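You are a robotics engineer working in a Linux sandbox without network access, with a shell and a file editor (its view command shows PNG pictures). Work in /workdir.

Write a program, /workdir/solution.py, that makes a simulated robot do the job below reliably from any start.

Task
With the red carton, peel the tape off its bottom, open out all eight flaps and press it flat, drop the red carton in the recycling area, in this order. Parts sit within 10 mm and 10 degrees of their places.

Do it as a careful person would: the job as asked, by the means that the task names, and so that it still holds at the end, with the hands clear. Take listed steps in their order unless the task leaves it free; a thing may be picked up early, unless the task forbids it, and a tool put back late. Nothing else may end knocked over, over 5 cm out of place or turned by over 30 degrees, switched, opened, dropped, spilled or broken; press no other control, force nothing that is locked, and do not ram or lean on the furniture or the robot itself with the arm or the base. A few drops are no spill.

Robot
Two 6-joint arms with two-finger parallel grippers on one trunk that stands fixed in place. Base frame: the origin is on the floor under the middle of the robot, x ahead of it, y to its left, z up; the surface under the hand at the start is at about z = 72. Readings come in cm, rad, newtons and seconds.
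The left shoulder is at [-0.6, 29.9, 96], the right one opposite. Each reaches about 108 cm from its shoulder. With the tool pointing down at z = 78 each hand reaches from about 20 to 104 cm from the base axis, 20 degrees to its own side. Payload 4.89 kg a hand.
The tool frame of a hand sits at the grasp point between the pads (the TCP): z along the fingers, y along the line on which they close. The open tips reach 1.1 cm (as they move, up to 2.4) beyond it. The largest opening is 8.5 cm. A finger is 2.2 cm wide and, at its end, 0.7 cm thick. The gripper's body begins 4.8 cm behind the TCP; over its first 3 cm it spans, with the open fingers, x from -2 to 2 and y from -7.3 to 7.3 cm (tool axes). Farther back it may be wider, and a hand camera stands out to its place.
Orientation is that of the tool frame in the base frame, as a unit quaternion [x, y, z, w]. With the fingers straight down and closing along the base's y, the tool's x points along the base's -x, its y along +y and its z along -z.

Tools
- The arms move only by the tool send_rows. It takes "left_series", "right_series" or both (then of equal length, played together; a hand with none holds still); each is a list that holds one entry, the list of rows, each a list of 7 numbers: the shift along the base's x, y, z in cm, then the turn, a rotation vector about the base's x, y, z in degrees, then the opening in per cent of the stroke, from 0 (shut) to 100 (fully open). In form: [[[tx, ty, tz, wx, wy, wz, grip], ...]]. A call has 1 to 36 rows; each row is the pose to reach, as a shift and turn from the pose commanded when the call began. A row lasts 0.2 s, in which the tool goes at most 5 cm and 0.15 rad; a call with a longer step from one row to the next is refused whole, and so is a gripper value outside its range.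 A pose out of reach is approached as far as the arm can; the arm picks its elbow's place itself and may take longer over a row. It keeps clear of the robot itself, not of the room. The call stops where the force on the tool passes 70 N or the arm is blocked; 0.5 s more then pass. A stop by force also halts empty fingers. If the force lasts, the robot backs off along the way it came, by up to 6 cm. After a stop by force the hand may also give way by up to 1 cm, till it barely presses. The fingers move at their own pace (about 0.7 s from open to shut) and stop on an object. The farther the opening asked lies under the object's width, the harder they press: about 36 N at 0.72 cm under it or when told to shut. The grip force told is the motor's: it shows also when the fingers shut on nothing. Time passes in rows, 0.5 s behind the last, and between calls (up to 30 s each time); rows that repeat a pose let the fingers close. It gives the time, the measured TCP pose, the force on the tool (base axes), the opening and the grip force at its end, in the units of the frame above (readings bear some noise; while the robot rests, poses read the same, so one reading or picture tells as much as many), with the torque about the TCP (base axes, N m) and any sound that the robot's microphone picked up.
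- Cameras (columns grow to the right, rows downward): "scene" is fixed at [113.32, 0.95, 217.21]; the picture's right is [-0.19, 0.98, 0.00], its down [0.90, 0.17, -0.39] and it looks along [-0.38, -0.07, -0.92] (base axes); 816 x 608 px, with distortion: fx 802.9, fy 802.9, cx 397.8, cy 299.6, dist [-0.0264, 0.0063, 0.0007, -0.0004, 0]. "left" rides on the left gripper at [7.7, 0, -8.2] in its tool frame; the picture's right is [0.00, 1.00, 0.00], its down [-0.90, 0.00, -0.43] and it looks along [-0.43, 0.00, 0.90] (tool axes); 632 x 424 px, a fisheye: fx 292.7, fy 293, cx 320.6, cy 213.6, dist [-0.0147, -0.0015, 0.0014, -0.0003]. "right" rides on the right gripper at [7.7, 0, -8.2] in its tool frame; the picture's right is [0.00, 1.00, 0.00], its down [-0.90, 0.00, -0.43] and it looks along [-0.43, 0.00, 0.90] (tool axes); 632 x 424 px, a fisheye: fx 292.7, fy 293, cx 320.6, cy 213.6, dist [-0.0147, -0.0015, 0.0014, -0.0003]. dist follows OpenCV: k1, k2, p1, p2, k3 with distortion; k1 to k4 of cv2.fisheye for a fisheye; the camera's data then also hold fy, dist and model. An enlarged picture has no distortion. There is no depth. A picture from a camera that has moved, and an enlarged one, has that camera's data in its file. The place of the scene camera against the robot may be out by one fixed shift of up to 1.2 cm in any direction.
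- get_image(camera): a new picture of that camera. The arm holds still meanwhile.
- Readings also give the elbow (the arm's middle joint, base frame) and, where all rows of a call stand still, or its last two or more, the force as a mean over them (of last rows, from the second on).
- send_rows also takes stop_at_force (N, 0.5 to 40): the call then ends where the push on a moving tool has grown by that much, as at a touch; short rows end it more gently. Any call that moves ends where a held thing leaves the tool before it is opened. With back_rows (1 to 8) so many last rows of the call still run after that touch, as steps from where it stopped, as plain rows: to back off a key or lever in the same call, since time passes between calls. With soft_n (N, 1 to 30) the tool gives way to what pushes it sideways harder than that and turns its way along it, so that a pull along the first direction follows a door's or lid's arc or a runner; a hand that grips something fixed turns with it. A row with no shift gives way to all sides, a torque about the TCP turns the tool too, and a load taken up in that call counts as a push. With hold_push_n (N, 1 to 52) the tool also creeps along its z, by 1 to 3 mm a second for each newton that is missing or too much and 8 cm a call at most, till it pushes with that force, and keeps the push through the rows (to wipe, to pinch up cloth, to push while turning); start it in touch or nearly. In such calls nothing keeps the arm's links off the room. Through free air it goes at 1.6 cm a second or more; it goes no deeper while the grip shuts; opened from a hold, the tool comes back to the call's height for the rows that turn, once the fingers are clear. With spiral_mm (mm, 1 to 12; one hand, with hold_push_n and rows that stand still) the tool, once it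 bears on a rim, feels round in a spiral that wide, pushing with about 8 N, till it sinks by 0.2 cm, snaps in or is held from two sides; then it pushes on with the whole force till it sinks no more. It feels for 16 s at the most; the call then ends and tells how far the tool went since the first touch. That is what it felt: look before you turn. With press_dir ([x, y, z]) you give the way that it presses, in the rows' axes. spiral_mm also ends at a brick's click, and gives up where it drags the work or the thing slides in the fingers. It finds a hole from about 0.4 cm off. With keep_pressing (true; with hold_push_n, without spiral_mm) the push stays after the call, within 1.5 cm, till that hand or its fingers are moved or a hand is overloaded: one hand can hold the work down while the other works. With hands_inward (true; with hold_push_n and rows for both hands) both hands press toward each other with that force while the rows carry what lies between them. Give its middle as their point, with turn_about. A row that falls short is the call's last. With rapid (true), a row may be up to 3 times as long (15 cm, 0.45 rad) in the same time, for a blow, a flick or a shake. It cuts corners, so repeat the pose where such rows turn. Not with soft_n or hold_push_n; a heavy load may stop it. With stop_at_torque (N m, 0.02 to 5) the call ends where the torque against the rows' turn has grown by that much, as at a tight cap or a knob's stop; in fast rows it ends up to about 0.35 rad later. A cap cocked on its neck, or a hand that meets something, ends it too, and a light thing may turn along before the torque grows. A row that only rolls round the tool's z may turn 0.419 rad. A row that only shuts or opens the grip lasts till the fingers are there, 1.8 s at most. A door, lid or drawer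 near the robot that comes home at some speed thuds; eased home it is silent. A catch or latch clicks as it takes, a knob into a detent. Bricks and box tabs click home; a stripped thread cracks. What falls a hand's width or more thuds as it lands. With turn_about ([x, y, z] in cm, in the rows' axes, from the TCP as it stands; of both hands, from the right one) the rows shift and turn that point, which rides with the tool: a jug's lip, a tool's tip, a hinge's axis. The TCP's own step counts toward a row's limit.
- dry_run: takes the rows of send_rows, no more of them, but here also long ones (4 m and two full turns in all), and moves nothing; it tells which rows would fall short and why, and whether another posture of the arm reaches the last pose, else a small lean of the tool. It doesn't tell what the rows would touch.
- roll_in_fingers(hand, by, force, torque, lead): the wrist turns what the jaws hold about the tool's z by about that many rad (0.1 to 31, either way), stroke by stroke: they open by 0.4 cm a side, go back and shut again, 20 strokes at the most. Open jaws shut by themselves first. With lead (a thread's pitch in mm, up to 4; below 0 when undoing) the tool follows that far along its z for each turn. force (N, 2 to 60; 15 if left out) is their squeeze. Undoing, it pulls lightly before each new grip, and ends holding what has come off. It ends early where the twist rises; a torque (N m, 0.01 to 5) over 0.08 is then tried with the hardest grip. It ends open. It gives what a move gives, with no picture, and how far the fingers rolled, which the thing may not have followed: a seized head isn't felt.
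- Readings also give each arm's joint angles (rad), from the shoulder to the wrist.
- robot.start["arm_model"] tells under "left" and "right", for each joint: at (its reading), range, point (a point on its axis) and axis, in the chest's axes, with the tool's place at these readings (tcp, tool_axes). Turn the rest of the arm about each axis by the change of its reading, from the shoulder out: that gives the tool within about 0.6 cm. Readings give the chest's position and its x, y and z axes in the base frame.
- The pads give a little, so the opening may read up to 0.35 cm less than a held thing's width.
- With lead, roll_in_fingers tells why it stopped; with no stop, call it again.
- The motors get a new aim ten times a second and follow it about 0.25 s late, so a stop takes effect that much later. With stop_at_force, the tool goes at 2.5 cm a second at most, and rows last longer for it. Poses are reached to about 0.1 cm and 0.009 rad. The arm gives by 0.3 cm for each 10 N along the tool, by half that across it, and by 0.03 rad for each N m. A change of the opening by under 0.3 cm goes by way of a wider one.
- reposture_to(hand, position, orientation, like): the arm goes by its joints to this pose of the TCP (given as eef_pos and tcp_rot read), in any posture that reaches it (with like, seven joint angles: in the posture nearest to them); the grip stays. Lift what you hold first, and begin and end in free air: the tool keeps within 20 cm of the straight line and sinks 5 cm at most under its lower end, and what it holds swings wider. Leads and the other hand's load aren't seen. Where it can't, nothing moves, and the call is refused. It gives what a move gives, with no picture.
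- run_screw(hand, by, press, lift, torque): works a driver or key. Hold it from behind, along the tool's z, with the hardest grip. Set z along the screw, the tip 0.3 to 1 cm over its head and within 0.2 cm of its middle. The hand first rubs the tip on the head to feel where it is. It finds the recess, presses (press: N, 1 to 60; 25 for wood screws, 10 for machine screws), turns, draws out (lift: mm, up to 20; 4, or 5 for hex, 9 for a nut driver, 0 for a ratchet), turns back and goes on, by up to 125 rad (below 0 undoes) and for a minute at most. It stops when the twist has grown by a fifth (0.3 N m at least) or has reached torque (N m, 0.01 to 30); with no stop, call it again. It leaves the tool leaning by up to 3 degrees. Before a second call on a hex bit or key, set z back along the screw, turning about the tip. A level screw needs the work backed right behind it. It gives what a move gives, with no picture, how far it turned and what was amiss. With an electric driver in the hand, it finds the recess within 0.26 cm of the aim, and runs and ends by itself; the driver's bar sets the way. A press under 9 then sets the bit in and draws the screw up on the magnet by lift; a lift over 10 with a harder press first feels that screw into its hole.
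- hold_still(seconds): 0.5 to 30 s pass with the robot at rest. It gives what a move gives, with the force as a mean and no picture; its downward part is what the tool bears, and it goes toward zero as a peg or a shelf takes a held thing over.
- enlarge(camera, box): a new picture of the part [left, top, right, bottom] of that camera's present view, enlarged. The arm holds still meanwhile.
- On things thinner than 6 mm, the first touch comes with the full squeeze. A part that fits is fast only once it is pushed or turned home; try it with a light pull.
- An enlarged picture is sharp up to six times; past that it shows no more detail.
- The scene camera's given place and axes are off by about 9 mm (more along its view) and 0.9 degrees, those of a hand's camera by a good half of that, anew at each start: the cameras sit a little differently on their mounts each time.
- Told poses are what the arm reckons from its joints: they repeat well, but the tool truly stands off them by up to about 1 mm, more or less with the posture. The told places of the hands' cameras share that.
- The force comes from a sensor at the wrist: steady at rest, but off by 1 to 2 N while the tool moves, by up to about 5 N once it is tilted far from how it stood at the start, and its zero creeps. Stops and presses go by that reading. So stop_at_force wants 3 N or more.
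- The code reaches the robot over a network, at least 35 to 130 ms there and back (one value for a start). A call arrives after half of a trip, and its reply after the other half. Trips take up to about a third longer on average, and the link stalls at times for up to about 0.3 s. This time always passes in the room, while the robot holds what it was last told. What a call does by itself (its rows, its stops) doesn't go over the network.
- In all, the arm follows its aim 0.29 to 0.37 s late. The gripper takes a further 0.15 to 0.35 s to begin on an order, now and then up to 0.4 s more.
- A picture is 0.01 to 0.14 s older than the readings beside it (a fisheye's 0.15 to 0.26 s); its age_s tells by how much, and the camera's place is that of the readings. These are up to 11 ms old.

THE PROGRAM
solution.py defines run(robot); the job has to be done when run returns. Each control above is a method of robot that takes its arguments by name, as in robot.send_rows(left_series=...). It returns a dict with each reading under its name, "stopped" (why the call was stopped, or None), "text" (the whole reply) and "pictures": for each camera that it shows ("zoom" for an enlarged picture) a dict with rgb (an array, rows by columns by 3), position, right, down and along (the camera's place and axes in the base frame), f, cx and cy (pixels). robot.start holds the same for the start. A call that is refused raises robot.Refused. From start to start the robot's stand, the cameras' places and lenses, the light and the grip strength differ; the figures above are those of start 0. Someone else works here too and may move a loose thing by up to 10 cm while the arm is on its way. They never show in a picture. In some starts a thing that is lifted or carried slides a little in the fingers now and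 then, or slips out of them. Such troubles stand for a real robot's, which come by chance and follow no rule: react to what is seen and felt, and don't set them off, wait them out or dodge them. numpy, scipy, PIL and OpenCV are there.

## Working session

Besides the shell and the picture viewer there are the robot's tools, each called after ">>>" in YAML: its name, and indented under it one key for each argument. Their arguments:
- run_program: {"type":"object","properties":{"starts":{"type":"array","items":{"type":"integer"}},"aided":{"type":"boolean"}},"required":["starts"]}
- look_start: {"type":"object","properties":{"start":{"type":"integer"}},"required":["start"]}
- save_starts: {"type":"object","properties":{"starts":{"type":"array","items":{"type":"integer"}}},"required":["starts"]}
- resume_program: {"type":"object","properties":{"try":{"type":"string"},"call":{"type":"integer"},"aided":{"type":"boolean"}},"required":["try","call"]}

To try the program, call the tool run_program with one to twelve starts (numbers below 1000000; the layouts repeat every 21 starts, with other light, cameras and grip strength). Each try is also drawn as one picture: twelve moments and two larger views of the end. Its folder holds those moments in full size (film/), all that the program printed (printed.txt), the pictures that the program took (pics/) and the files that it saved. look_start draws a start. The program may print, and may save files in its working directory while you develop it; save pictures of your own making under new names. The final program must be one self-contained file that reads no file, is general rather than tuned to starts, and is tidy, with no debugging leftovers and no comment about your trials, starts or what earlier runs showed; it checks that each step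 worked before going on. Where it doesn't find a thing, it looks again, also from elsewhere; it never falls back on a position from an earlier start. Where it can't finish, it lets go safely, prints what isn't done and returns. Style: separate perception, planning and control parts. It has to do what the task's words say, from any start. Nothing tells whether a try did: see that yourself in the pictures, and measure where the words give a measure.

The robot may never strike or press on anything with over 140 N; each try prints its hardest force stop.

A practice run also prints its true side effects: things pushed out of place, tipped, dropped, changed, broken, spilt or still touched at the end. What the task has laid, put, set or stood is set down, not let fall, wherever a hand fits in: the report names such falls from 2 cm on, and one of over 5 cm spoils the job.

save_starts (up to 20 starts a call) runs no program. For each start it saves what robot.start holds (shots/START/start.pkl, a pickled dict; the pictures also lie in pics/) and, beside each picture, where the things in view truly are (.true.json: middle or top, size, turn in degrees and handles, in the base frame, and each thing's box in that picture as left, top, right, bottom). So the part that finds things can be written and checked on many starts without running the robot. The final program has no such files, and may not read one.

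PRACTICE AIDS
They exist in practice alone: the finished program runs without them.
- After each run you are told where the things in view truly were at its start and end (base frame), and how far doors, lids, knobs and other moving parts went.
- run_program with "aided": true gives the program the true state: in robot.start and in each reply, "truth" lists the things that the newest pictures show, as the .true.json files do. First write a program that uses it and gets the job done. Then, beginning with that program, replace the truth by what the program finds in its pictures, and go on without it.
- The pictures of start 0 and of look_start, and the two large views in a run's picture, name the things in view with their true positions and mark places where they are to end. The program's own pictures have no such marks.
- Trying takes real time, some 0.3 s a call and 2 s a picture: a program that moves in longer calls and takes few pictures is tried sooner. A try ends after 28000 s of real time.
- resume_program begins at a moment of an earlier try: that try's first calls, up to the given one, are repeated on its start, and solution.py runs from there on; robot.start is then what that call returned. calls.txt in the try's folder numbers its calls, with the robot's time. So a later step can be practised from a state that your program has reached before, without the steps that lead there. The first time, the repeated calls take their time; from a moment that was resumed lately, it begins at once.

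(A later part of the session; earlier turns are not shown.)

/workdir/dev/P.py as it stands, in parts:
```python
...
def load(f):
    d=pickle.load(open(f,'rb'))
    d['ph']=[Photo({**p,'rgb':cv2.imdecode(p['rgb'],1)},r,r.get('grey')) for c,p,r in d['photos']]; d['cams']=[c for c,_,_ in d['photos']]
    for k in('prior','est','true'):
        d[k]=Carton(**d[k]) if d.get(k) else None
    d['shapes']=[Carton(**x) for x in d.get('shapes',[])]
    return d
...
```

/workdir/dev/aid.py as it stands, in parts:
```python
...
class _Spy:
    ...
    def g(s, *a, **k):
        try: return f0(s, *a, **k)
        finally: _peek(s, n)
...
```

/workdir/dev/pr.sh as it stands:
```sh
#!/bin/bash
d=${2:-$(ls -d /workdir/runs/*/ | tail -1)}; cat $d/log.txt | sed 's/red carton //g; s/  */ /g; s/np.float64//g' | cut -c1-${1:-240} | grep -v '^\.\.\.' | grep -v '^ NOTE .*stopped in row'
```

```bash
cd /workdir/dev; cat src/b_perception.py
```

```text
# ============================================================ perception

# The red print, as rectangles of the panels: name, along, out.
RED_PRINT = (
    ("left", (0.0, 1.0), (0.15, 0.46)),
    ("right", (0.0, 1.0), (0.15, 0.46)),
    ("top left", (0.0, 1.0), (0.06, 0.74)),
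    ("top right", (0.65, 1.0), (0.06, 0.5)),
    ("front", (0.02, 0.33), (0.06, 0.98)),
    ("front", (0.67, 0.98), (0.06, 0.98)),
    ("back", (0.02, 0.98), (0.06, 0.98)),
)
# Colours are judged by their warmth, log(red / blue), and redness, log(red / green),
# both counted from those of the grey table top.
CARD_WARMTH = 0.50
PRINT_REDNESS = 0.62
TABLE_WARMTH = 0.13
WORK_ZONE = (vec(30, -60), vec(115, 55))


def project(picture, points):
    """Pixels of points in the base frame; points out of view land outside the picture."""
    offset = points - picture["position"]
    x, y, z = (offset @ picture[axis] for axis in ("right", "down", "along"))
    k = picture["dist"]
    if picture["model"] == "fisheye":
        r = np.hypot(x, y) + 1e-9
        t = np.arctan2(r, z)
        scale = t * (1 + k[0] * t**2 + k[1] * t**4 + k[2] * t**6 + k[3] * t**8) / r
        a, b, seen = x * scale, y * scale, t < 1.0
    else:
        a, b = x / np.maximum(z, 1e-3), y / np.maximum(z, 1e-3)
        r = a * a + b * b
        scale, seen = 1 + k[0] * r + k[1] * r**2 + k[4] * r**3, r < 1.0
        a, b = (a * scale + 2 * k[2] * a * b + k[3] * (r + 2 * a * a),
                b * scale + k[2] * (r + 2 * b * b) + 2 * k[3] * a * b)
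    pixels = np.stack([picture["f"] * a + picture["cx"], picture["fy"] * b + picture["cy"]], -1)
    return np.where(seen[..., None], pixels, -10).astype(np.float32)


def arm_spheres(reading, hand):
    """Spheres (centre, radius) that cover an arm, to keep it out of the pictures."""
    tcp = vec(*reading[hand + "_eef_pos"])
    x, y, z = Rotation.from_quat(reading[hand + "_tcp_rot"]).as_matrix().T
    half = reading[hand + "_gripper_width"] / 2
    tip = 2.4 - 1.3 * half / 4.25
    wrist, elbow = tcp - 26 * z, vec(*reading[hand + "_elbow"])
    links = [(tcp - 10 * z, tcp - 20 * z, 5.0), (wrist, wrist, 8.0), (wrist - 6 * z, elbow, 12.0)]
    for side in (y, -y):
        knuckle = tcp + (tip - 4.8) * z + (half + 1.7) * side
        links += [(tcp + (tip - 0.6) * z + (half + 0.4) * side, knuckle - side, 1.5),
                  (knuckle, tcp - 8 * z + 5.5 * side, 2.1),
                  (knuckle - side, tcp - 7 * z + side, 2.2)]
    return [(a + t * (b - a), radius) for a, b, radius in links for t in np.linspace(0, 1, 9)]


class Photo:
    """A picture, read as colour measures along any lines of sight."""

    def __init__(self, picture, reading, known_grey=None):
        self.picture = {key: np.array(value) if isinstance(value, list) else value
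                        for key, value in picture.items()}
        self.position = self.picture["position"]
        self.spheres = arm_spheres(reading, "left") + arm_spheres(reading, "right")
        self.spheres = [(c - self.position, r) for c, r in self.spheres]
        self.image = cv2.GaussianBlur(picture["rgb"].astype(np.float32), (0, 0), 0.8)
        self.grey = np.zeros(2)
        greys = [grey for grey in (self.table_grey(), known_grey) if grey is not None]
        # Whatever hides the table is warmer than it, so the coolest reading is the true one.
        self.grey = min(greys, key=lambda grey: grey[0], default=self.grey)

    def table_grey(self):
        warmth, redness, seen = self.sample(plane_grid((62, 108), (-45, 35), 1.0))
        if seen.sum() < 300:
            return None
        table = seen & (warmth <= np.median(warmth[seen]))
        return vec(np.median(warmth[table]), np.median(redness[table]))

    def sample(self, points):
        """Warmth, redness and whether the view is clear, toward a grid of points."""
        pixels = project(self.picture, points)
        rgb = cv2.remap(self.image, pixels, None, cv2.INTER_LINEAR, borderValue=(-1e4,) * 3)
        seen = rgb.max(axis=-1) > 8
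        rays = (points - self.position).astype(np.float32)
        rays /= np.linalg.norm(rays, axis=-1, keepdims=True)
        for centre, radius in self.spheres:
            if centre @ centre > 1.5 * radius**2:
                seen &= rays @ centre.astype(np.float32) < np.sqrt(centre @ centre - radius**2)
        red, green, blue = np.moveaxis(np.log(np.maximum(rgb, 0) + 1), -1, 0)
        return red - blue - self.grey[0], red - green - self.grey[1], seen


def plane_grid(xs, ys, step, z=TABLE_Z):
    x, y = np.meshgrid(np.arange(*xs, step), np.arange(*ys, step), indexing="ij")
    return np.stack([x, y, np.full(x.shape, z)], -1)


class View:
    """The part of a photo around a target, redrawn as by a pinhole camera aimed at it."""

    def __init__(self, photo, target, size=360, radius=42.0):
        self.position = photo.position
        self.axes = frame(target - self.position, photo.picture["right"])
        self.size = size
        self.focal = size / 2 / min(radius / np.linalg.norm(target - self.position), 1.3)
        a, b = np.meshgrid(*[(np.arange(size) - size / 2) / self.focal] * 2)
        rays = np.stack([a, b, np.ones_like(a)], -1) @ self.axes.T
        warmth, redness, seen = photo.sample(self.position + rays)
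        self.card = (np.clip((warmth - CARD_WARMTH) / 0.08, -1, 1) * seen).astype(np.float32)
        self.red = (np.clip((redness - PRINT_REDNESS) / 0.2 + 0.5, 0, 1) * seen).astype(np.float32)

    def draw(self, quads):
        """The mask that these quadrilaterals of the base frame cover."""
        local = (quads - self.position) @ self.axes
        pixels = local[..., :2] / np.maximum(local[..., 2:], 2.0) * self.focal + self.size / 2
        mask = np.zeros((self.size, self.size), np.uint8)
        for quad in np.round(pixels * 16).astype(np.int32):
            cv2.fillConvexPoly(mask, quad, 1, shift=4)
        return mask

    def masks(self, panels, prints):
        normals = np.cross(prints[:, 1] - prints[:, 0], prints[:, 3] - prints[:, 0])
        facing = np.sum(normals * (self.position - prints[:, 0]), axis=1) > 0
        return self.draw(panels), self.draw(prints[facing])


def masked_sum(values, mask):
    return cv2.mean(values, mask)[0] * cv2.countNonZero(mask)


def outline(carton):
    """The carton's twelve panels and its red print, in its own axes."""
    panels = [carton.patch(name) for name in WALLS + TOP_FLAPS + BOTTOM_FLAPS]
    return np.array(panels), np.array([carton.patch(*zone) for zone in RED_PRINT])


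def placed(carton, shape):
    return [quads @ carton.axes.T + carton.origin for quads in shape]


def match(views, carton, shape=None):
    """How much card the carton's outline covers, and how much red its print."""
    quads = placed(carton, shape or outline(carton))
    total = 0.0
    for view in views:
        card, red = view.masks(*quads)
        total += masked_sum(view.card, card) + 2 * masked_sum(view.red, red)
    return total


def agreement(views, carton):
    """From 0 to 1: how well the carton explains the card and the red in and near its outline."""
    quads = placed(carton, outline(carton))
    hit, missed, red_hit, red_near = np.zeros(4)
    for view in views:
        card, red = view.masks(*quads)
        near = cv2.dilate(card, np.ones((view.size // 14,) * 2, np.uint8))
        hit += masked_sum(np.maximum(view.card, 0), card)
        missed += masked_sum(np.maximum(-view.card, 0), card)
        missed += masked_sum(np.maximum(view.card, 0), near - card)
        red_hit += masked_sum(view.red, red)
        red_near += masked_sum(view.red, near)
    return hit / (hit + missed + 1) * min(1.0, red_hit / (0.65 * red_near + 30))


def fit_place(views, carton, steps):
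    """Shift and turn the carton, in ever finer steps, till it matches best."""
    shape = outline(carton)
    best = match(views, carton, shape)
    for step in steps:
        for _ in range(12):
            start = best
            for move in np.vstack([np.diag([1, 1, 3]), -np.diag([1, 1, 3])]) * step:
                trial = carton.moved(move[:2], move[2])
                score = match(views, trial, shape)
                if score > best:
                    carton, best = trial, score
            if best == start:
                break
    return carton


def fit_flaps(views, carton, names, changes):
    """Bend each named flap by whichever of these angles matches best, the least if in doubt."""
    for name in names:
        angles = carton.flaps[name] + vec(*changes)
        trials = [carton.bent({name: angle}) for angle in angles if -100 <= angle <= 125]
        carton = max(trials, key=lambda trial: match(views, trial)
                     - 0.3 * abs(trial.flaps[name] - carton.flaps[name]))
    return carton


def fit_carton(views, carton, flaps):
    """Refine a guess of the carton's place and of the named flaps."""
    for steps, spread in (((3, 1.5), 90), ((1.5, 0.7), 30), ((0.6, 0.3), 12)):
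        carton = fit_place(views, carton, steps)
        carton = fit_flaps(views, carton, flaps, np.linspace(-spread, spread, 9))
    return fit_place(views, carton, (0.3, 0.12))


def red_spot(photos, height):
    """The middle of the red that shows in the work zone, taken to be at this height."""
    grid = plane_grid(*zip(*WORK_ZONE), 0.5, TABLE_Z + height)
    for photo in photos:
        _, redness, seen = photo.sample(grid)
        red = seen & (redness > PRINT_REDNESS + 0.15)
        crowd = cv2.blur(red.astype(np.float32), (60, 60))
        peak = grid[np.unravel_index(crowd.argmax(), crowd.shape)]
        red &= np.linalg.norm(grid - peak, axis=-1) < 28
        if red.sum() > 60:
            return grid[red].mean(axis=0)
    return None


def search_carton(photos, shapes, flaps):
    """Find the carton anywhere in the work zone, in one of the given shapes."""
    found = []
    for shape in shapes:
        spot = red_spot(photos, 1.0 if shape.shear else 14.0)
        if spot is None:
            continue
        rough = [View(photo, spot, size=110, radius=50.0) for photo in photos]
        guesses = [fit_place(rough, replace(shape, x=spot[0], y=spot[1], heading=heading), (4, 2))
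                   for heading in range(0, 360, 30)]
        guesses.sort(key=lambda guess: -match(rough, guess))
        best = max((fit_carton(rough, guess, flaps) for guess in guesses[:3]),
                   key=lambda guess: match(rough, guess))
        found.append(track_carton(photos, best, flaps))
    return max(found, key=lambda pair: pair[1], default=(None, 0.0))


def track_carton(photos, guess, flaps):
    """The carton near where it is expected, and how well the pictures agree with it."""
    target = guess.middle + UP * (0.0 if guess.shear else 10.0)
    views = [View(photo, target) for photo in photos]
    carton = fit_carton(views, guess, flaps)
    return replace(carton, heading=carton.heading % 360), agreement(views, carton)


def flap_openness(photo, carton, name):
    """From -1 to 1: whether the picture shows this bottom flap shut or open."""
    view = View(photo, carton.at(LENGTH / 2, 0, 0), radius=30.0)
    carton = fit_flaps([view], carton.bent({name: 0.0}), ("top right", "top left"), range(-90, 91, 15))
    opened, shut = (view.draw(placed(trial, outline(trial))[0]).astype(np.float32)
                    for trial in (carton, carton.bent({name: 90.0})))
    evidence = (opened - shut) * view.card
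    return evidence.sum() / (np.abs(evidence).sum() + 50)


def find_table(photo):
    """The table, from its near and its left edge against the floor; None if they don't show."""
    step, inward, along = 0.25, 16, 100
    grid = plane_grid((40, 115), (-15, 65), step)
    warmth, _, seen = photo.sample(grid)
    grey = np.clip((TABLE_WARMTH - warmth) / 0.06, -1, 1) * (seen & (warmth < CARD_WARMTH))
    # Two strips inside the corner should be grey, and the two beside them should not.
    near, left = np.zeros((2, along + inward, along + inward), np.float32)
    near[:inward, :along], near[inward:2 * inward, :along] = -1, 1
    left[inward:, along:], left[inward:, along - inward:along] = -1, 1
    scores = [cv2.matchTemplate(grey.astype(np.float32), strips, cv2.TM_CCORR) / np.abs(strips).sum()
              for strips in (near, left)]
    best = np.unravel_index(np.argmax(sum(scores)), scores[0].shape)
    if min(score[best] for score in scores) < 0.35:
        return None
    return Table(grid[best[0] + inward, best[1] + along] - vec(step, step, 0) / 2)
```

```bash
cd /workdir/dev; ./pr.sh 170 /workdir/runs/028_start15 | head -120; ls /workdir/runs/028_start15
```

```text
1 t2 survey/travel l[ 57.66 21.05 107.81] F[-0.1 0.3 0.2] w8.52 g0 r[ 50. -34.92 114.98] F[ 0.1 -0.1 -0.5] w0.00 g15 
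## table [64.62 39.12 72. ] [64.5 39.5 72. ]
3 t3 survey r[ 50. -34.92 114.98] F[ 0. 0. -0.6] w0.00 g15 
7 t7 peel_tape/secure/locate/travel l[ 54.16 8.28 118.81] F[ 0.1 -0.1 1.7] w8.52 g0 r[ 61.8 -26.12 115.81] F[-0.4 0.6 -0.1] w8.52 g0 
## see02 peel_tape/secure/locate 1.8s fit0.45 est (77.55,-20.60,3.5)U sh0 Tf-58 Tr50 Tb-4 Tl30
## true (77.22,-20.36,2.8)U sh-0 tilt0 z72.0 Tf-53 Tr51 Tb-29 Tl27 Bf90 err 0.33 -0.24 0.7
10 t12 peel_tape/secure/tip_over/travel r[ 76.97 -13.69 104.73] F[-0.4 0.5 0.1] w8.52 g0 
## see03 peel_tape/secure/tip_over/still_there 0.2s fit0.87 est (77.37,-20.20,2.3)U sh0 
## true (77.22,-20.36,2.8)U sh-0 tilt0 z72.0 Tf-53 Tr51 Tb-29 Tl27 Bf90 Br90 Bb90 Bl90 err 0.15 0.16 -0.6
13 t17 peel_tape/secure/tip_over/feel r[ 77.1 -13.68 94.67] F[-0.2 0.4 0.3] w8.52 g0 
## see04 peel_tape/secure/tip_over/still_there 0.1s fit0.92 est (77.67,-20.42,3.5)U sh0 
## true (77.22,-20.36,2.8)U sh-0 tilt0 z72.0 Tf-53 Tr51 Tb-29 Tl27 Bf90 Br90 Bb90 Bl90 err 0.45 -0.06 0.7
16 t19 peel_tape/secure/tip_over r[ 76.95 -10.97 94.68] F[ 0.2 -0.1 0.1] w1.28 g0 
17 t22 peel_tape/secure/tip_over/clamp r[ 76.94 -10.96 94.69] F[-0.5 0.3 0.2] w0.32 g16 
18 t24 peel_tape/secure/tip_over r[ 77.1 -12.66 105.43] F[ 0.2 0.7 -2.2] w0.27 g15 
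19 t32 peel_tape/secure/tip_over r[ 68.19 -24.82 105.45] F[-0.4 0.4 -1.9] w0.27 g16 
20 t36 peel_tape/secure/tip_over r[ 79.92 -12.13 96.88] F[ 0.2 -0.1 -1.1] w0.27 g15 
21 t39 peel_tape/secure/tip_over r[ 79.93 -12.11 96.88] F[-0.1 0.3 0.2] w8.52 g0 
22 t40 peel_tape/secure/tip_over r[ 79.96 -12.11 104.85] F[ 0.8 0.1 -0.1] w8.52 g0 
## after tip_over model (74.12,-18.38,137.0)L sh0 true (74.30,-18.50,137.0)L sh0 tilt0 z72.0 Tf-56 Tr52 Tb-30 Tl-20 Bf90 Br90 Bb90 Bl90 tape [68.3, -24.9, 81.8] -0.1
25 t44 peel_tape/secure/locate/travel l[ 56.86 9.43 118.93] F[-0.5 -0.4 0.8] w8.52 g0 r[ 65.54 -26.95 117.4 ] F[0.4 0.4 0.5] w8.52 g0 
## see05 peel_tape/secure/locate 0.3s fit0.89 est (74.14,-19.10,137.0)L sh0 Tf-52 Tr-38 Tb-30 Tl-12
## true (74.36,-18.55,137.0)L sh-0 tilt0 z72.0 Tb-30 Tl-20 Bl90 err -0.21 -0.54 -0.0
28 t48 peel_tape/secure/hold_down/travel l[ 70. -13.58 100.95] F[-0.5 -0.1 -0.1] w0.00 g16 r[ 56.46 -33.45 123.85] F[-0.1 -0.3 0.3] w8.52 g0 
## see06 peel_tape/secure/hold_down/still_there 0.2s fit0.94 est (74.14,-18.98,137.0)L sh0 
## true (74.36,-18.55,137.0)L sh-0 tilt0 z72.0 Tf-56 Tb-30 Tl-20 Br90 Bl90 err -0.21 -0.42 -0.0
31 t50 peel_tape/secure/hold_down/land l[ 70.03 -13.57 97.92] F[-0.2 0. 0.4] w0.00 g16 
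32 t52 peel_tape/secure/hold_down/land/feel l[ 70.03 -13.59 94.25] F[0.2 0.2 0.2] w0.00 g16 
33 t55 peel_tape/secure/hold_down/land/push l[ 70.02 -13.57 93.95] F[-6.3 6. 48.9] w0.00 g10 
34 t58 peel_tape/pinch_tab/square_up/travel r[ 55.13 -22.29 83.52] F[ 0.2 -0.3 1.3] w0.00 g16 
35 t60 peel_tape/pinch_tab/square_up r[ 56.24 -21.3 79.38] F[-0.4 0.1 1.4] w0.00 g16 
36 t67 peel_tape/pinch_tab/square_up/feel r[ 58.47 -18.85 79.42] F[-1.1 -0.7 1.5] w0.00 g16 STOP stopped in row 30 (right hand): the force on the tool changed by as much 
37 t68 peel_tape/pinch_tab/square_up r[ 56.48 -21.07 79.4 ] F[-0.2 -0.1 0.8] w0.00 g17 
38 t70 peel_tape/pinch_tab/square_up r[56.41 -8.97 83.36] F[0.2 0. 0.3] w0.00 g16 
39 t71 peel_tape/pinch_tab/square_up r[ 57.55 -10.04 79.4 ] F[0. 0. 0.8] w0.00 g16 
40 t77 peel_tape/pinch_tab/square_up/feel r[ 59.24 -11.64 79.34] F[-1.3 1.4 0.7] w0.00 g16 STOP stopped in row 23 (right hand): the force on the tool changed by as much a
41 t78 peel_tape/pinch_tab/square_up r[57.14 -9.67 79.37] F[0.2 0.2 0.6] w0.00 g16 
## after square_up model (74.54,-18.48,137.0)L sh0 true (74.30,-18.50,137.0)L sh-0 tilt0 z72.0 Tf-56 Tr51 Tb-30 Tl-18 Br90 Bb90 Bl90 tape [60.0, -14.1, 81.8] 24.1
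44 t80 peel_tape/pinch_tab r[58.17 -6.31 82.17] F[ 0.2 -0.3 0.3] w3.81 g0 
45 t82 peel_tape/pinch_tab r[61.02 -8.94 82.15] F[-0.5 0.4 0. ] w3.81 g0 
46 t85 peel_tape/pinch_tab r[ 60.09 -10.62 82.07] F[-0.8 0.2 -0.1] w1.24 g0 
47 t87 peel_tape/pinch_tab/clamp r[ 60.57 -10.33 82.16] F[-6. -4.1 1.2] w0.03 g12 
48 t89 peel_tape/pull_tape r[ 59.46 -11.56 82.14] F[-4.7 0.3 0.6] w0.03 g12 
49 t90 peel_tape/pull_tape r[ 59.28 -11.48 82.15] F[ 9.8 -8. 0.2] w0.03 g12 
50 t92 peel_tape/pull_tape r[ 58.57 -11.05 82.14] F[ 7.3 -12.8 0.1] w0.09 g13 
51 t93 peel_tape/pull_tape r[ 57.81 -10.75 82.19] F[10.2 -5.6 0.1] w0.03 g12 
52 t94 peel_tape/pull_tape r[ 56.73 -10.38 82.16] F[ 0.2 -0.2 0.7] w0.00 g14 STOP stopped in row 3 (right hand): the held thing left the tool; the commanded pose is now t
Setback in peel_tape: the tape slipped from the fingers
53 t98 r[48.28 -6.95 97.75] F[ 0.1 -0.4 -0.2] w3.81 g0 
54 t100 r[ 48.27 -6.9 109.99] F[-0.3 -0.4 0.1] w3.81 g0 
55 t104 peel_tape/pinch_tab/square_up/travel r[ 55.68 -21.65 83.42] F[-0.6 -0.2 0.5] w0.00 g16 
56 t105 peel_tape/pinch_tab/square_up r[ 56.64 -20.56 79.4 ] F[0.1 0.3 1.1] w0.00 g16 
57 t110 peel_tape/pinch_tab/square_up/feel r[ 58.36 -18.78 79.44] F[-1.5 -1.2 2. ] w0.00 g16 STOP stopped in row 24 (right hand): the force on the tool changed by as much
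58 t111 peel_tape/pinch_tab/square_up r[ 56.36 -20.96 79.41] F[0.3 0. 0.3] w0.00 g16 
59 t114 peel_tape/pinch_tab/square_up r[56.3 -8.87 83.44] F[ 0. -0.6 0.1] w0.00 g16 
60 t115 peel_tape/pinch_tab/square_up r[57.39 -9.95 79.38] F[ 0.4 -0.1 0.5] w0.00 g16 
61 t118 peel_tape/pinch_tab/square_up/feel r[ 58.34 -10.85 79.29] F[-1.8 1.1 -1.4] w0.00 g16 STOP stopped in row 14 (right hand): the force on the tool changed by as much
62 t119 peel_tape/pinch_tab/square_up r[56.17 -8.8 79.42] F[ 0. -0.6 0.6] w0.00 g16 
## after square_up model (73.64,-17.68,137.0)L sh0 true (74.40,-18.50,137.0)L sh-0 tilt0 z72.0 Tf-55 Tr50 Tb-30 Tl-6 Br90 Bb90 Bl90 tape [60.1, -14.2, 81.8] 107.5
65 t122 peel_tape/pinch_tab r[57.23 -5.44 82.21] F[0.6 0.3 0.1] w3.81 g0 
66 t124 peel_tape/pinch_tab r[60.09 -8.15 82.18] F[0. 0.3 0.3] w3.81 g0 
67 t127 peel_tape/pinch_tab r[59.23 -9.73 82.15] F[ 0.2 -0.9 0.1] w1.33 g0 
68 t129 peel_tape/pinch_tab/clamp r[59.89 -9.38 82.23] F[ 2.8 1.5 -0.3] w0.09 g12 
69 t131 peel_tape/pull_tape r[ 58.5 -10.79 82.22] F[-4.7 -3.2 1.3] w0.15 g13 
70 t132 peel_tape/pull_tape r[ 58.23 -10.57 82.21] F[ 6.8 -8.8 0.1] w0.15 g13 
71 t134 peel_tape/pull_tape r[57.3 -9.92 82.19] F[ 0.1 -0.5 0.6] w0.00 g16 STOP stopped in row 3 (right hand): the held thing left the tool; the commanded pose is now the
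Setback in peel_tape: the tape slipped from the fingers
72 t138 r[48.91 -6.51 97.79] F[-0.5 0. -0.5] w3.81 g0 
73 t139 r[ 48.89 -6.46 110.02] F[-0.2 0. -0.1] w3.81 g0 
74 t143 peel_tape/pinch_tab/square_up/travel r[ 54.78 -20.89 83.4 ] F[-0.5 -0.1 1.1] w0.00 g16 
75 t144 peel_tape/pinch_tab/square_up r[ 55.77 -19.8 79.42] F[-0.4 -0.4 0.9] w0.00 g16 
76 t150 peel_tape/pinch_tab/square_up/feel r[ 57.51 -17.95 79.4 ] F[-1.9 -1.7 1.1] w0.00 g16 STOP stopped in row 25 (right hand): the force on the tool changed by as much
77 t150 peel_tape/pinch_tab/square_up r[ 55.58 -20.11 79.48] F[0.1 0.3 0.9] w0.00 g16 
78 t153 peel_tape/pinch_tab/square_up r[55.45 -8.07 83.4 ] F[ 0. -0.4 0. ] w0.00 g16 
79 t154 peel_tape/pinch_tab/square_up r[56.57 -9.11 79.43] F[-0.2 -0.2 0.6] w0.00 g16 
80 t160 peel_tape/pinch_tab/square_up/feel r[ 58.52 -10.88 79.32] F[-0.9 1.2 -0.7] w0.00 g16 STOP stopped in row 25 (right hand): the force on the tool changed by as much
81 t160 peel_tape/pinch_tab/square_up r[56.3 -8.87 79.44] F[ 0.2 -0.1 0.3] w0.00 g16 
## after square_up model (73.77,-17.76,137.0)L sh0 true (74.40,-18.50,137.0)L sh-0 tilt0 z72.0 Tf-55 Tr48 Tb-29 Tl10 Br90 Bb90 Bl90 tape [60.1, -14.2, 81.8] 91.1
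84 t163 peel_tape/pinch_tab r[57.31 -5.6 82.19] F[ 0.2 -0.3 0.1] w3.81 g0 
85 t165 peel_tape/pinch_tab r[60.18 -8.21 82.17] F[-0.3 0.1 0.2] w3.81 g0 
86 t168 peel_tape/pinch_tab r[59.27 -9.83 82.14] F[-0.3 -0.4 0. ] w1.33 g0 
87 t170 peel_tape/pinch_tab/clamp r[60.02 -9.5 82.17] F[ 2.6 1.3 -0.1] w0.03 g12 
88 t172 peel_tape/pull_tape r[ 58.58 -10.98 82.18] F[-4.7 -4.7 0.7] w0.12 g13 
89 t173 peel_tape/pull_tape r[ 58.35 -10.72 82.17] F[ 7.1 -9.8 0. ] w0.15 g14 
90 t175 peel_tape/pull_tape r[ 57.36 -10. 82.16] F[-0.4 -0.6 -0.2] w0.00 g15 STOP stopped in row 3 (right hand): the held thing left the tool; the commanded pose is now t
Setback in peel_tape: the tape slipped from the fingers
91 t179 r[48.87 -6.63 97.69] F[-0.6 -0.2 0.3] w3.81 g0 
92 t180 r[ 48.87 -6.64 109.98] F[-0.3 -0.5 0. ] w3.81 g0 
93 t184 peel_tape/pinch_tab/square_up/travel r[ 54.93 -21.03 83.45] F[-0.1 -0.5 1. ] w0.00 g17 
94 t185 peel_tape/pinch_tab/square_up r[ 55.9 -19.85 79.41] F[-0.1 -0.1 0.9] w0.00 g16 
95 t191 peel_tape/pinch_tab/square_up/feel r[ 57.6 -18.06 79.44] F[-1.9 -1.7 1.2] w0.00 g16 STOP stopped in row 24 (right hand): the force on the tool changed by as much 
96 t192 peel_tape/pinch_tab/square_up r[ 55.61 -20.24 79.42] F[-0.3 -0.2 0.8] w0.00 g16 
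97 t194 peel_tape/pinch_tab/square_up r[55.55 -8.15 83.38] F[ 0. -0.1 0.5] w0.00 g16 
98 t195 peel_tape/pinch_tab/square_up r[56.69 -9.22 79.39] F[-0.1 -0.1 0.9] w0.00 g16 
99 t201 peel_tape/pinch_tab/square_up/feel r[ 58.54 -10.96 79.28] F[-1.5 0.6 -0.7] w0.00 g16 STOP stopped in row 24 (right hand): the force on the tool changed by as much
100 t202 peel_tape/pinch_tab/square_up r[56.34 -8.95 79.32] F[ 0.2 -0.6 0.1] w0.00 g16 
## after square_up model (73.81,-17.82,137.0)L sh0 true (74.40,-18.50,137.0)L sh-0 tilt0 z72.0 Tf-55 Tr47 Tb-29 Tl17 Br90 Bb90 Bl90 tape [60.1, -14.2, 81.8] 93.1
103 t204 peel_tape/pinch_tab r[57.41 -5.67 82.13] F[ 0.2 -0.1 -0.1] w3.81 g0 
104 t206 peel_tape/pinch_tab r[60.23 -8.28 82.19] F[-0.2 0.3 0. ] w3.81 g0 
105 t209 peel_tape/pinch_tab r[59.38 -9.88 82.16] F[-0.2 -0.6 0. ] w1.28 g0 
106 t211 peel_tape/pinch_tab/clamp r[60.03 -9.51 82.13] F[2.1 2.9 0.1] w0.03 g12 
107 t213 peel_tape/pull_tape r[ 58.63 -10.95 82.14] F[-6.1 -4.8 0.3] w0.15 g13 
108 t214 peel_tape/pull_tape r[ 58.4 -10.75 82.12] F[ 6.4 -10.3 0.6] w0.15 g14 
109 t216 peel_tape/pull_tape r[ 57.39 -10.08 82.12] F[0. 0. 0.1] w0.00 g16 STOP stopped in row 3 (right hand): the held thing left the tool; the commanded pose is now the
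Setback in peel_tape: the tape slipped from the fingers
110 t220 r[48.93 -6.59 97.66] F[ 0.2 -0.3 0.1] w3.81 g0 
111 t221 r[ 48.95 -6.58 110.02] F[ 0.2 -0.7 -0.3] w3.81 g0 
112 t230 l[ 69.65 -13.31 108.2 ] F[ 0.5 -0.2 0. ] w3.81 g0 SHORT 
113 t231 l[ 63.28 -7.84 110.03] F[ 0.3 -0.4 0.5] w3.81 g0 
Not done: peeling the tape off; opening the bottom flaps; folding the carton; pressing it flat; carrying it to the recycling area; placing it wholly inside that area
calls.txt
film
film.png
log.txt
pics
printed.txt
see01.pkl
see02.pkl
see03.pkl
see04.pkl
see05.pkl
see06.pkl
solution.py
```

```bash
cd /workdir/dev; for s in 9 10 11 12 13 14 16 17 18 19 20; do echo "== $s"; python3 - <<EOF
import re,numpy as np
L=[l for l in open('/workdir/runs/028_start$s/log.txt') if 'pull_tape' in l or 'pinch_tab/clamp' in l]
o=[]
for l in L:
    m=re.search(r'F\[([^\]]*)\] w([\d.]+) g(\d+)',l); F=np.array(m.group(1).split(),float)
    o.append('%.0f'%np.linalg.norm(F)+('!' if 'STOP' in l else ''))
print(' '.join(o), '| g',m.group(3), 'w', ' '.join(re.search(r' w([\d.]+)',l).group(1)[1:] for l in L[:8]))
EOF
done; cat /workdir/runs/028_start15/printed.txt | tail -30
```

```text
== 9
3 2 11 14 14 14 13 12 11 10 9 8 8 6 6 5 4 4 5 4 4 15 14 14 4 2 2 | g 25 w .04 .04 .04 .04 .04 .04 .04 .04
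== 10
7 4 11 14 15 14 13 12 10 8 7 6 5 3 3 2 2 2 2 2 2 13 12 12 3 1 1 | g 34 w .03 .03 .03 .03 .03 .03 .03 .03
== 11
11 6 16 15 16 16 14 13 12 9 8 7 6 5 4 4 4 4 4 3 3 13 12 13 3 1 1 | g 13 w .04 .04 .04 .04 .04 .04 .04 .04
== 12
7 6 11 15 15 14 14 13 11 9 8 6 6 5 4 4 5 5 4 4 4 14 13 13 4 3 2 | g 35 w .03 .03 .03 .03 .03 .03 .03 .03
== 13
4 2 8 14 15 14 15 13 12 11 9 8 6 5 4 3 2 2 3 3 3 14 13 13 3 2 1 | g 24 w .03 .03 .03 .03 .03 .03 .03 .03
== 14
3 4 9 12 14 14 13 13 11 10 9 8 6 5 5 3 2 3 4 4 4 13 13 14 3 1 1 | g 34 w .04 .04 .04 .04 .04 .04 .04 .04
== 16
10 11 8 12 14 14 13 12 12 10 9 7 7 5 5 3 3 3 3 4 6 13 12 12 13 1 1 | g 32 w .03 .03 .03 .03 .03 .03 .03 .03
== 17
7 5 10 14 15 15 15 13 12 8 9 8 6 6 4 4 4 4 4 4 3 15 14 14 3 1 1 | g 25 w .05 .05 .05 .05 .05 .05 .05 .05
== 18
7 5 14 14 14 14 12 11 10 8 7 6 6 6 4 3 2 2 2 3 3 14 14 14 4 3 2 | g 36 w .03 .03 .03 .03 .03 .03 .03 .03
== 19
5 5 7 10 13 13 12 12 11 9 10 8 7 5 4 2 2 3 3 4 3 13 13 13 3 2 1 | g 14 w .04 .04 .04 .04 .04 .04 .04 .04
== 20
4 3 8 13 13 14 13 11 10 8 7 6 5 5 3 3 3 2 4 4 3 13 12 13 13 1 1 | g 17 w .03 .03 .03 .03 .03 .03 .03 .03
Setback in peel_tape: the tape slipped from the fingers
Setback in peel_tape: the tape slipped from the fingers
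Setback in peel_tape: the tape slipped from the fingers
Setback in peel_tape: the tape slipped from the fingers
Not done: peeling the tape off; opening the bottom flaps; folding the carton; pressing it flat; carrying it to the recycling area; placing it wholly i
```

```bash
cd /workdir/dev; python3 - <<EOF
import pickle
d=pickle.load(open('/workdir/runs/028_start15/see06.pkl','rb'))
for k,v in d['T'].items():
    if 'tape' in k: print(k,v)
import glob,json
for f in glob.glob('/workdir/shots/0/**/*.true.json',recursive=True):
    for t in json.load(open(f)) if isinstance(json.load(open(f)),list) else json.load(open(f)).get('things',[]):
        if 'tape' in t['name']: print(f[-25:],t)
EOF
ls /workdir /workdir/dev /workdir/runs
```

```text
red carton tape length {'name': 'red carton tape length', 'centre': [76.8, -32.7, 81.8], 'moves': 'turns', 'axis': [0.0, 0.0, -1.0], 'pivot': [75.4, -31.4, 81.8], 'now': 0.1, 'shut_open': [0.0, 165.0]}
/workdir:
dev
dump.py
pics
runs
shots
solution.py
start0
v

/workdir/dev:
L.py
P.py
aid.py
base.py
base2.py
build.sh
cam.py
e1.py
e2.py
e3.py
e4.py
e5.py
e6.py
e7.py
fake.py
fk.py
grip3d.py
kin.py
last.sh
lg.sh
lib0.py
mont.py
pr.sh
src
srch.py
srch2.py
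srch3.py
srch4.py
srch5.py
srch6.py
srch7.py
sub.py
subst.py
t.py
x.py

/workdir/runs:
002_start1
004_start0
005_start1
006_start1
007_start1
008_start0
009_start0
010_start0
011_start0
012_start0
013_start0
014_start0
015_start0
016_start0
017_start0
018_start0
019_start0
020_start0
020_start1
021_start2
021_start3
021_start4
021_start5
021_start6
021_start7
021_start8
021_start9
022_start9
023_start9
024_start9
025_start0
026_start0
026_start1
026_start2
027_start3
027_start4
027_start5
027_start6
027_start7
027_start8
028_start10
028_start11
028_start12
028_start13
028_start14
028_start15
028_start16
028_start17
028_start18
028_start19
028_start20
028_start9
```

```bash
cd /workdir/dev; cat > tp.py <<'EOF'
import re,sys,numpy as np
for d in sys.argv[1:]:
    A=open('/workdir/runs/%s/log.txt'%d).read().split('\n')
    emp=[re.search(r'g(\d+)',l.split(' w')[-1]).group(1) for l in A if 'square_up r' in l][:1]
    m=[re.search(r'model \(([-\d.]+),([-\d.]+),([-\d.]+)\).* true \(([-\d.]+),([-\d.]+),([-\d.]+)',l) for l in A if 'after square_up' in l]
    v=np.array(m[0].groups(),float) if m and m[0] else np.r_[0,0,137,0,0,137]; h=np.radians(v[2]); u=np.array([np.cos(h),np.sin(h)]); w=np.array([np.sin(h),-np.cos(h)])
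    e=v[:2]-v[3:5]
    print('==',d,'empty g',emp,'err u%.2f w%.2f h%.1f'%(e@u,e@w,v[2]-v[5]))
    L=[l for l in A if 'pull_tape' in l or 'pinch_tab/clamp' in l]
    o=[]
    for l in L[:12]:
        m=re.search(r'F\[([^\]]*)\] w([\d.]+) g(\d+)',l); F=-np.array(m.group(1).split(),float)[:2]
        o.append('%.0f,%.0f(%s g%s)'%(F@u,F@w,m.group(2)[1:],m.group(3))+('!' if 'STOP' in l else ''))
    print(' '.join(o))
EOF
python3 tp.py 028_start{9,10,11,12,13,14,15,16,17,18,19,20} 027_start{3,4,5,6,7,8}; grep -n -i "tab\b\|TAB_" e[1-7].py | head -40
```

```text
== 028_start9 empty g ['27'] err u-0.10 w0.28 h0.4
1,-1(.04 g24) -1,-1(.04 g25) 11,-0(.04 g24) 14,-1(.04 g24) 14,-1(.04 g24) 13,-5(.04 g24) 11,-7(.04 g24) 8,-9(.04 g25) 7,-9(.04 g24) 2,-10(.04 g24) -1,-9(.04 g24) -0,-8(.04 g25)
== 028_start10 empty g ['35'] err u-0.15 w0.16 h0.0
-1,6(.03 g34) -1,3(.03 g34) 10,3(.03 g35) 13,2(.03 g34) 15,1(.03 g35) 14,-3(.03 g34) 12,-5(.03 g34) 9,-7(.03 g34) 5,-9(.03 g34) 4,-7(.03 g34) 3,-7(.03 g34) -3,-5(.03 g34)
== 028_start11 empty g ['16'] err u-0.30 w-0.14 h-1.6
-2,10(.04 g13) -2,6(.04 g13) 15,5(.04 g13) 15,3(.04 g13) 16,1(.04 g13) 16,-2(.04 g13) 14,-5(.04 g13) 10,-8(.04 g13) 7,-9(.08 g13) 4,-8(.08 g13) 2,-8(.08 g13) -3,-7(.08 g14)
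== 028_start12 empty g ['35'] err u-0.00 w0.14 h0.0
-1,6(.03 g35) -3,4(.03 g35) 10,4(.03 g35) 15,1(.03 g35) 14,-0(.03 g35) 14,-3(.03 g35) 13,-5(.03 g35) 10,-7(.03 g36) 5,-9(.03 g36) 4,-8(.03 g36) -0,-7(.03 g35) -1,-6(.03 g35)
== 028_start13 empty g ['24'] err u-0.09 w0.24 h0.4
-2,3(.03 g24) -2,-1(.03 g23) 8,1(.03 g24) 14,-1(.03 g23) 15,-2(.03 g23) 14,-4(.03 g24) 13,-8(.03 g24) 8,-10(.03 g24) 6,-10(.03 g24) 2,-10(.03 g24) -0,-9(.03 g23) -2,-8(.03 g24)
== 028_start14 empty g ['34'] err u-0.11 w0.17 h0.0
-1,2(.04 g34) -3,2(.04 g34) 9,1(.04 g34) 12,-0(.04 g34) 14,-2(.04 g35) 13,-5(.04 g34) 12,-6(.04 g34) 7,-11(.04 g34) 5,-10(.04 g34) 2,-9(.04 g34) 1,-8(.04 g34) -3,-7(.04 g34)
== 028_start15 empty g ['16'] err u-0.16 w0.18 h0.0
-2,7(.03 g12) -4,3(.03 g12) 13,-1(.03 g12) 14,4(.09 g13) 11,-3(.03 g12) 0,0(.00 g14)! 1,-3(.09 g12) -1,6(.15 g13) 11,2(.15 g13) 0,0(.00 g16)! 1,-3(.03 g12) -0,7(.12 g13)
== 028_start16 empty g ['33'] err u-0.12 w0.14 h-0.2
-9,-4(.03 g33) -10,4(.03 g32) 7,1(.03 g32) 12,2(.03 g32) 14,-0(.03 g32) 13,-5(.03 g32) 10,-7(.03 g32) 8,-9(.03 g32) 4,-11(.03 g33) 1,-10(.03 g32) -1,-9(.03 g32) -2,-7(.03 g32)
== 028_start17 empty g ['24'] err u0.07 w0.36 h0.9
-3,5(.05 g26) -3,3(.05 g26) 9,2(.05 g26) 14,-0(.05 g26) 15,-1(.05 g26) 14,-4(.05 g26) 13,-6(.05 g26) 9,-9(.05 g25) 7,-9(.05 g26) 3,-8(.05 g26) 1,-9(.05 g26) -0,-7(.05 g25)
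== 028_start18 empty g ['34'] err u-0.22 w-0.13 h-1.3
-4,6(.03 g36) -4,3(.03 g36) 14,1(.03 g36) 14,3(.03 g36) 14,1(.03 g35) 14,-1(.03 g36) 11,-5(.03 g35) 8,-7(.03 g35) 5,-8(.03 g35) 1,-8(.03 g36) 0,-7(.03 g36) -3,-6(.03 g35)
== 028_start19 empty g ['18'] err u-0.11 w0.22 h0.0
-3,4(.04 g14) -4,2(.04 g14) 6,3(.04 g14) 10,-1(.04 g14) 13,-2(.04 g14) 12,-3(.04 g14) 10,-7(.04 g14) 7,-9(.04 g15) 2,-11(.08 g14) 2,-9(.04 g14) -3,-9(.08 g14) -3,-7(.04 g14)
== 028_start20 empty g ['20'] err u0.17 w0.66 h2.4
-1,4(.03 g18) -2,1(.03 g16) 8,3(.03 g17) 13,1(.03 g17) 13,-1(.03 g16) 13,-4(.03 g17) 11,-7(.03 g17) 8,-8(.03 g17) 6,-9(.03 g16) 2,-8(.03 g17) -0,-7(.03 g17) -2,-6(.03 g17)
== 027_start3 empty g ['20'] err u-0.08 w0.27 h0.4
0,5(.04 g27) -1,3(.04 g27) 9,3(.04 g26) 13,3(.04 g26) 15,1(.04 g26) 15,-2(.04 g26) 12,-5(.04 g27) 10,-5(.04 g26) 5,-8(.04 g26) 3,-8(.04 g27) 1,-7(.04 g26) -3,-4(.04 g26)
== 027_start4 empty g ['22'] err u-0.09 w0.24 h0.0
-3,4(.05 g19) -2,-1(.05 g18) 9,1(.05 g19) 12,-1(.05 g19) 15,-2(.05 g18) 14,-5(.05 g19) 12,-8(.05 g19) 9,-10(.05 g19) 7,-10(.05 g19) 4,-10(.05 g19) 1,-9(.05 g19) -1,-8(.05 g19)
== 027_start5 empty g ['18'] err u-0.15 w-0.04 h-0.9
-1,-1(.03 g14) 0,-1(.03 g14) 10,-0(.03 g14) 15,-1(.03 g14) 16,-2(.03 g14) 16,-4(.03 g14) 14,-6(.03 g14) 11,-8(.03 g14) 8,-10(.03 g14) 4,-10(.03 g14) 2,-9(.03 g14) -0,-8(.03 g14)
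== 027_start6 empty g ['30'] err u-0.08 w0.28 h0.4
-1,4(.03 g32) 0,2(.03 g32) 11,3(.03 g32) 14,1(.03 g33) 17,-1(.03 g32) 15,-6(.03 g32) 12,-8(.03 g32) 9,-9(.03 g33) 6,-10(.03 g33) 4,-10(.03 g33) 1,-8(.03 g32) -1,-7(.03 g32)
== 027_start7 empty g ['31'] err u-0.37 w-0.56 h-3.6
-3,7(.04 g30) -3,5(.04 g30) 14,1(.04 g31) 16,5(.04 g31) 15,1(.04 g30) 17,-1(.04 g31) 15,-4(.04 g31) 12,-7(.04 g31) 7,-9(.04 g30) 5,-8(.04 g30) -0,-8(.04 g31) 0,-7(.04 g31)
== 027_start8 empty g ['20'] err u-0.08 w0.20 h0.0
-0,7(.05 g16) -3,4(.05 g16) 15,0(.05 g17) 15,4(.05 g16) 15,-0(.05 g16) 15,-2(.05 g16) 13,-5(.05 g15) 10,-8(.05 g16) 5,-9(.05 g16) 3,-9(.05 g16) -1,-7(.05 g16) -1,-7(.05 g16)
```

```bash
cd /workdir/dev; sed -n 30,56p ../runs/028_start15/calls.txt | cut -c1-150; cat base2.py | head -40; cat x.py | head -50; cat sub.py
```

```text
30 48.7 s get_image
31 49.8 s send_rows
32 52.1 s send_rows
33 54.9 s send_rows
34 58.2 s send_rows
35 60.3 s send_rows
36 66.9 s send_rows
37 67.9 s send_rows
38 70.2 s send_rows
39 71.4 s send_rows
40 76.6 s send_rows
41 77.5 s send_rows
42 77.6 s get_image
43 77.8 s get_image
44 80.3 s send_rows
45 81.9 s send_rows
46 85.2 s send_rows
47 87.2 s send_rows
48 89.2 s send_rows
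49 90.5 s send_rows
50 91.8 s send_rows
51 93.2 s send_rows
52 94.5 s send_rows
53 98.5 s send_rows
54 100.0 s send_rows
55 103.9 s send_rows
56 105.0 s send_rows
def FK(b): return type(b.r).__name__=='Fake'
def tipat(C,R,u,v,w): return (C(u,v,w)-2.35*R[:,2],R,0)
def fl(b,C,h='right'): return np.round(C.R.T@b.F(h),1)
def side_flaps(b,C):
    h='right'; hu=ang(-C.R[:,0])
    R=aim(hu+40,50,180)
    def lead(R,u,v,w):
        x=R[:,0]*np.sign(R[2,0]); y=R[:,1]*np.sign(-R[:,1]@C.R[:,2])
        return (C(u,v,w)-2.35*R[:,2]-1.1*x-0.7*y,R,0)
    b.way(h,[(C(33,24,-8),R,0),lead(R,29,0,-1.5)]); b.pic(h)
    b.way(h,[lead(R,27,0,-0.3),lead(R,26.1,0,-0.3)],v=0.4); print('in',fl(b,C)); flaps(b,(h,))
    b.way(h,[lead(R,25.6,0,-1.2),lead(R,25.0,0.3,-2.6)],v=0.4); print('out',fl(b,C)); flaps(b,(h,))
    R=aim(hu+10,45,180)
    b.way(h,[lead(R,24.0,0.5,-3.2)],v=0.5); print('turn',fl(b,C)); flaps(b,(h,))
    def up(a): # finger under the upper flap
        s,c=sc(a); return lead(R,24,9.65-7*s-2.6*c,0.2-7*c-0.6+0.6*c)
    b.way(h,[up(a) for a in np.linspace(55,0,9)]); print('up',fl(b,C)); flaps(b,(h,'scene'))
    b.way(h,[up(a) for a in np.linspace(-7,-28,4)]); print('up',fl(b,C)); flaps(b,(h,'scene'))
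    R2=aim(hu+10,60,180)
    b.way(h,[up(0),lead(R,24,1,-5),lead(R2,24,0.5,-1.8)]); print('mid',fl(b,C)); flaps(b,(h,))
    def dn(a):
        s,c=sc(a); return lead(R2,23.5,-9.65+7.3*s+1.8*c,0.2-7.3*c-0.3)
    b.way(h,[dn(a) for a in np.linspace(70,0,10)]); print('down',fl(b,C)); flaps(b,(h,))
    b.way(h,[lead(R2,29,-3,-8),lead(R2,28,6,-14)]); flaps(b,(h,'scene'))
def end_flap(b,C,sg):
    h='right'; u0=13.25+sg*13.25
    R=aim(ang(C.R[:,2])+sg*35,36,180); y=R[:,1]*np.sign(R[:,1]@C.R[:,2])
    T=lambda u,w,v=-4: (C(u,v,w)-1.1*R[:,2]-4.25*y,R,100)
    b.way(h,[T(13.25-sg*5,-9,0),T(13.25-sg*3,-4,-3),T(13.25+sg*1.2,2.8),T(13.25+sg*4.6,2.6)]); print(fl(b,C)); flaps(b,(h,))
    def P(a):
        s,c=sc(a); return T(u0-sg*(7.8*s+0.6*c),0.5-7.8*c+0.6*s,np.interp(a,[40,90],[-2.5,-4]))
    b.way(h,[P(a) for a in np.linspace(95,40,8)],v=1); print(fl(b,C)); flaps(b,(h,))
    b.way(h,[P(a) for a in np.linspace(32,-35,8)]); print(fl(b,C)); flaps(b,(h,))
    b.way(h,[P(10),T(13.25,-10,0)]); flaps(b,(h,))
def shear(b,C):
    h='left'; p0=b.p[h].copy()
    P=lambda a: (p0+C.R@A(19*sc(a)[0],19*(sc(a)[1]-1),0),None,0)
    r=b.way(h,[P(a) for a in np.linspace(0,40,14)[1:]],stop_at_force=25); print('shear',fl(b,C,h)); flaps(b,('scene','right'))
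def wait(b,t):
    if not FK(b): b.r.hold_still(seconds=t)
def run(robot):
    b=Bot(robot); off=robot.off if FK(b) else A(*b.truth['recycling area']['top'])-A(88.5,12,72)
    C=true_pose(b,guess=Pose(A(59,-21,72)+off,rot(Z,2.8)))
    b.go('left',[42,20,115])
    mid=(68+off[0],-17+off[1]); psi=ang(A(*mid)-A(6,-42))-153
    s1(b,C,mid,psi)
    b.go('right',[45,-40,115],DOWN)
    C=true_pose(b,guess=lying(mid,psi))
    press(b,'left',C,20,10,C.R[:,2],(33,8))
    C=true_pose(b,guess=C)
    s3(b,C); s4(b,C); s5(b,(49+off[0],-92)); flaps(b); print('CALL',b.n)
    b.rows({'left':[(b.p['left'],b.R['left'],0)]*6},hold_push_n=25,keep_pressing=True); b.sync('left'); b.show('press')
    C=true_pose(b,guess=C)
    side_flaps(b,C); print('CALL',b.n)
    C=true_pose(b,guess=C)
    b.go('right',C(15,8,-16),aim(ang(C.R[:,2])-20,60,180))
    end_flap(b,C,-1); end_flap(b,C,1); print('CALL',b.n)
    b.go('right',C(18,20,-20),aim(ang(C.R[:,2]),60,180)); true_pose(b)
    shear(b,C); b.go('left',[42,20,115],DOWN); print('CALL',b.n)
    C=true_pose(b,guess=C)
    press_flat(b,C); print('CALL',b.n)
    C=true_pose(b,guess=C)
    C1=lying((0,0),-138); C1=C1.moved(A(53,0.5,72)+off-C1(45.5,-9.8,8.8)); slide(b,'right',C,C1); print('CALL',b.n)
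    C=true_pose(b,guess=C1)
    carry(b,C,A(88.5,12)+off[:2])
    C1=lying((0,0),-90); C1=C1.moved(A(88.5,12,72)+off-C1(22.75,-9.8,8.8)); C=true_pose(b,guess=C1.moved(A(-10,0,0))); slide(b,'left',C,C1); flaps(b,('scene','left','right'))
    print('.'*2500)
def sub(f,a,b):
    import glob
    f=glob.glob('/workdir/dev/src/'+f+'*')[0]
    s=open(f).read(); assert s.count(a)==1,(f,a,s.count(a)); open(f,'w').write(s.replace(a,b))
```

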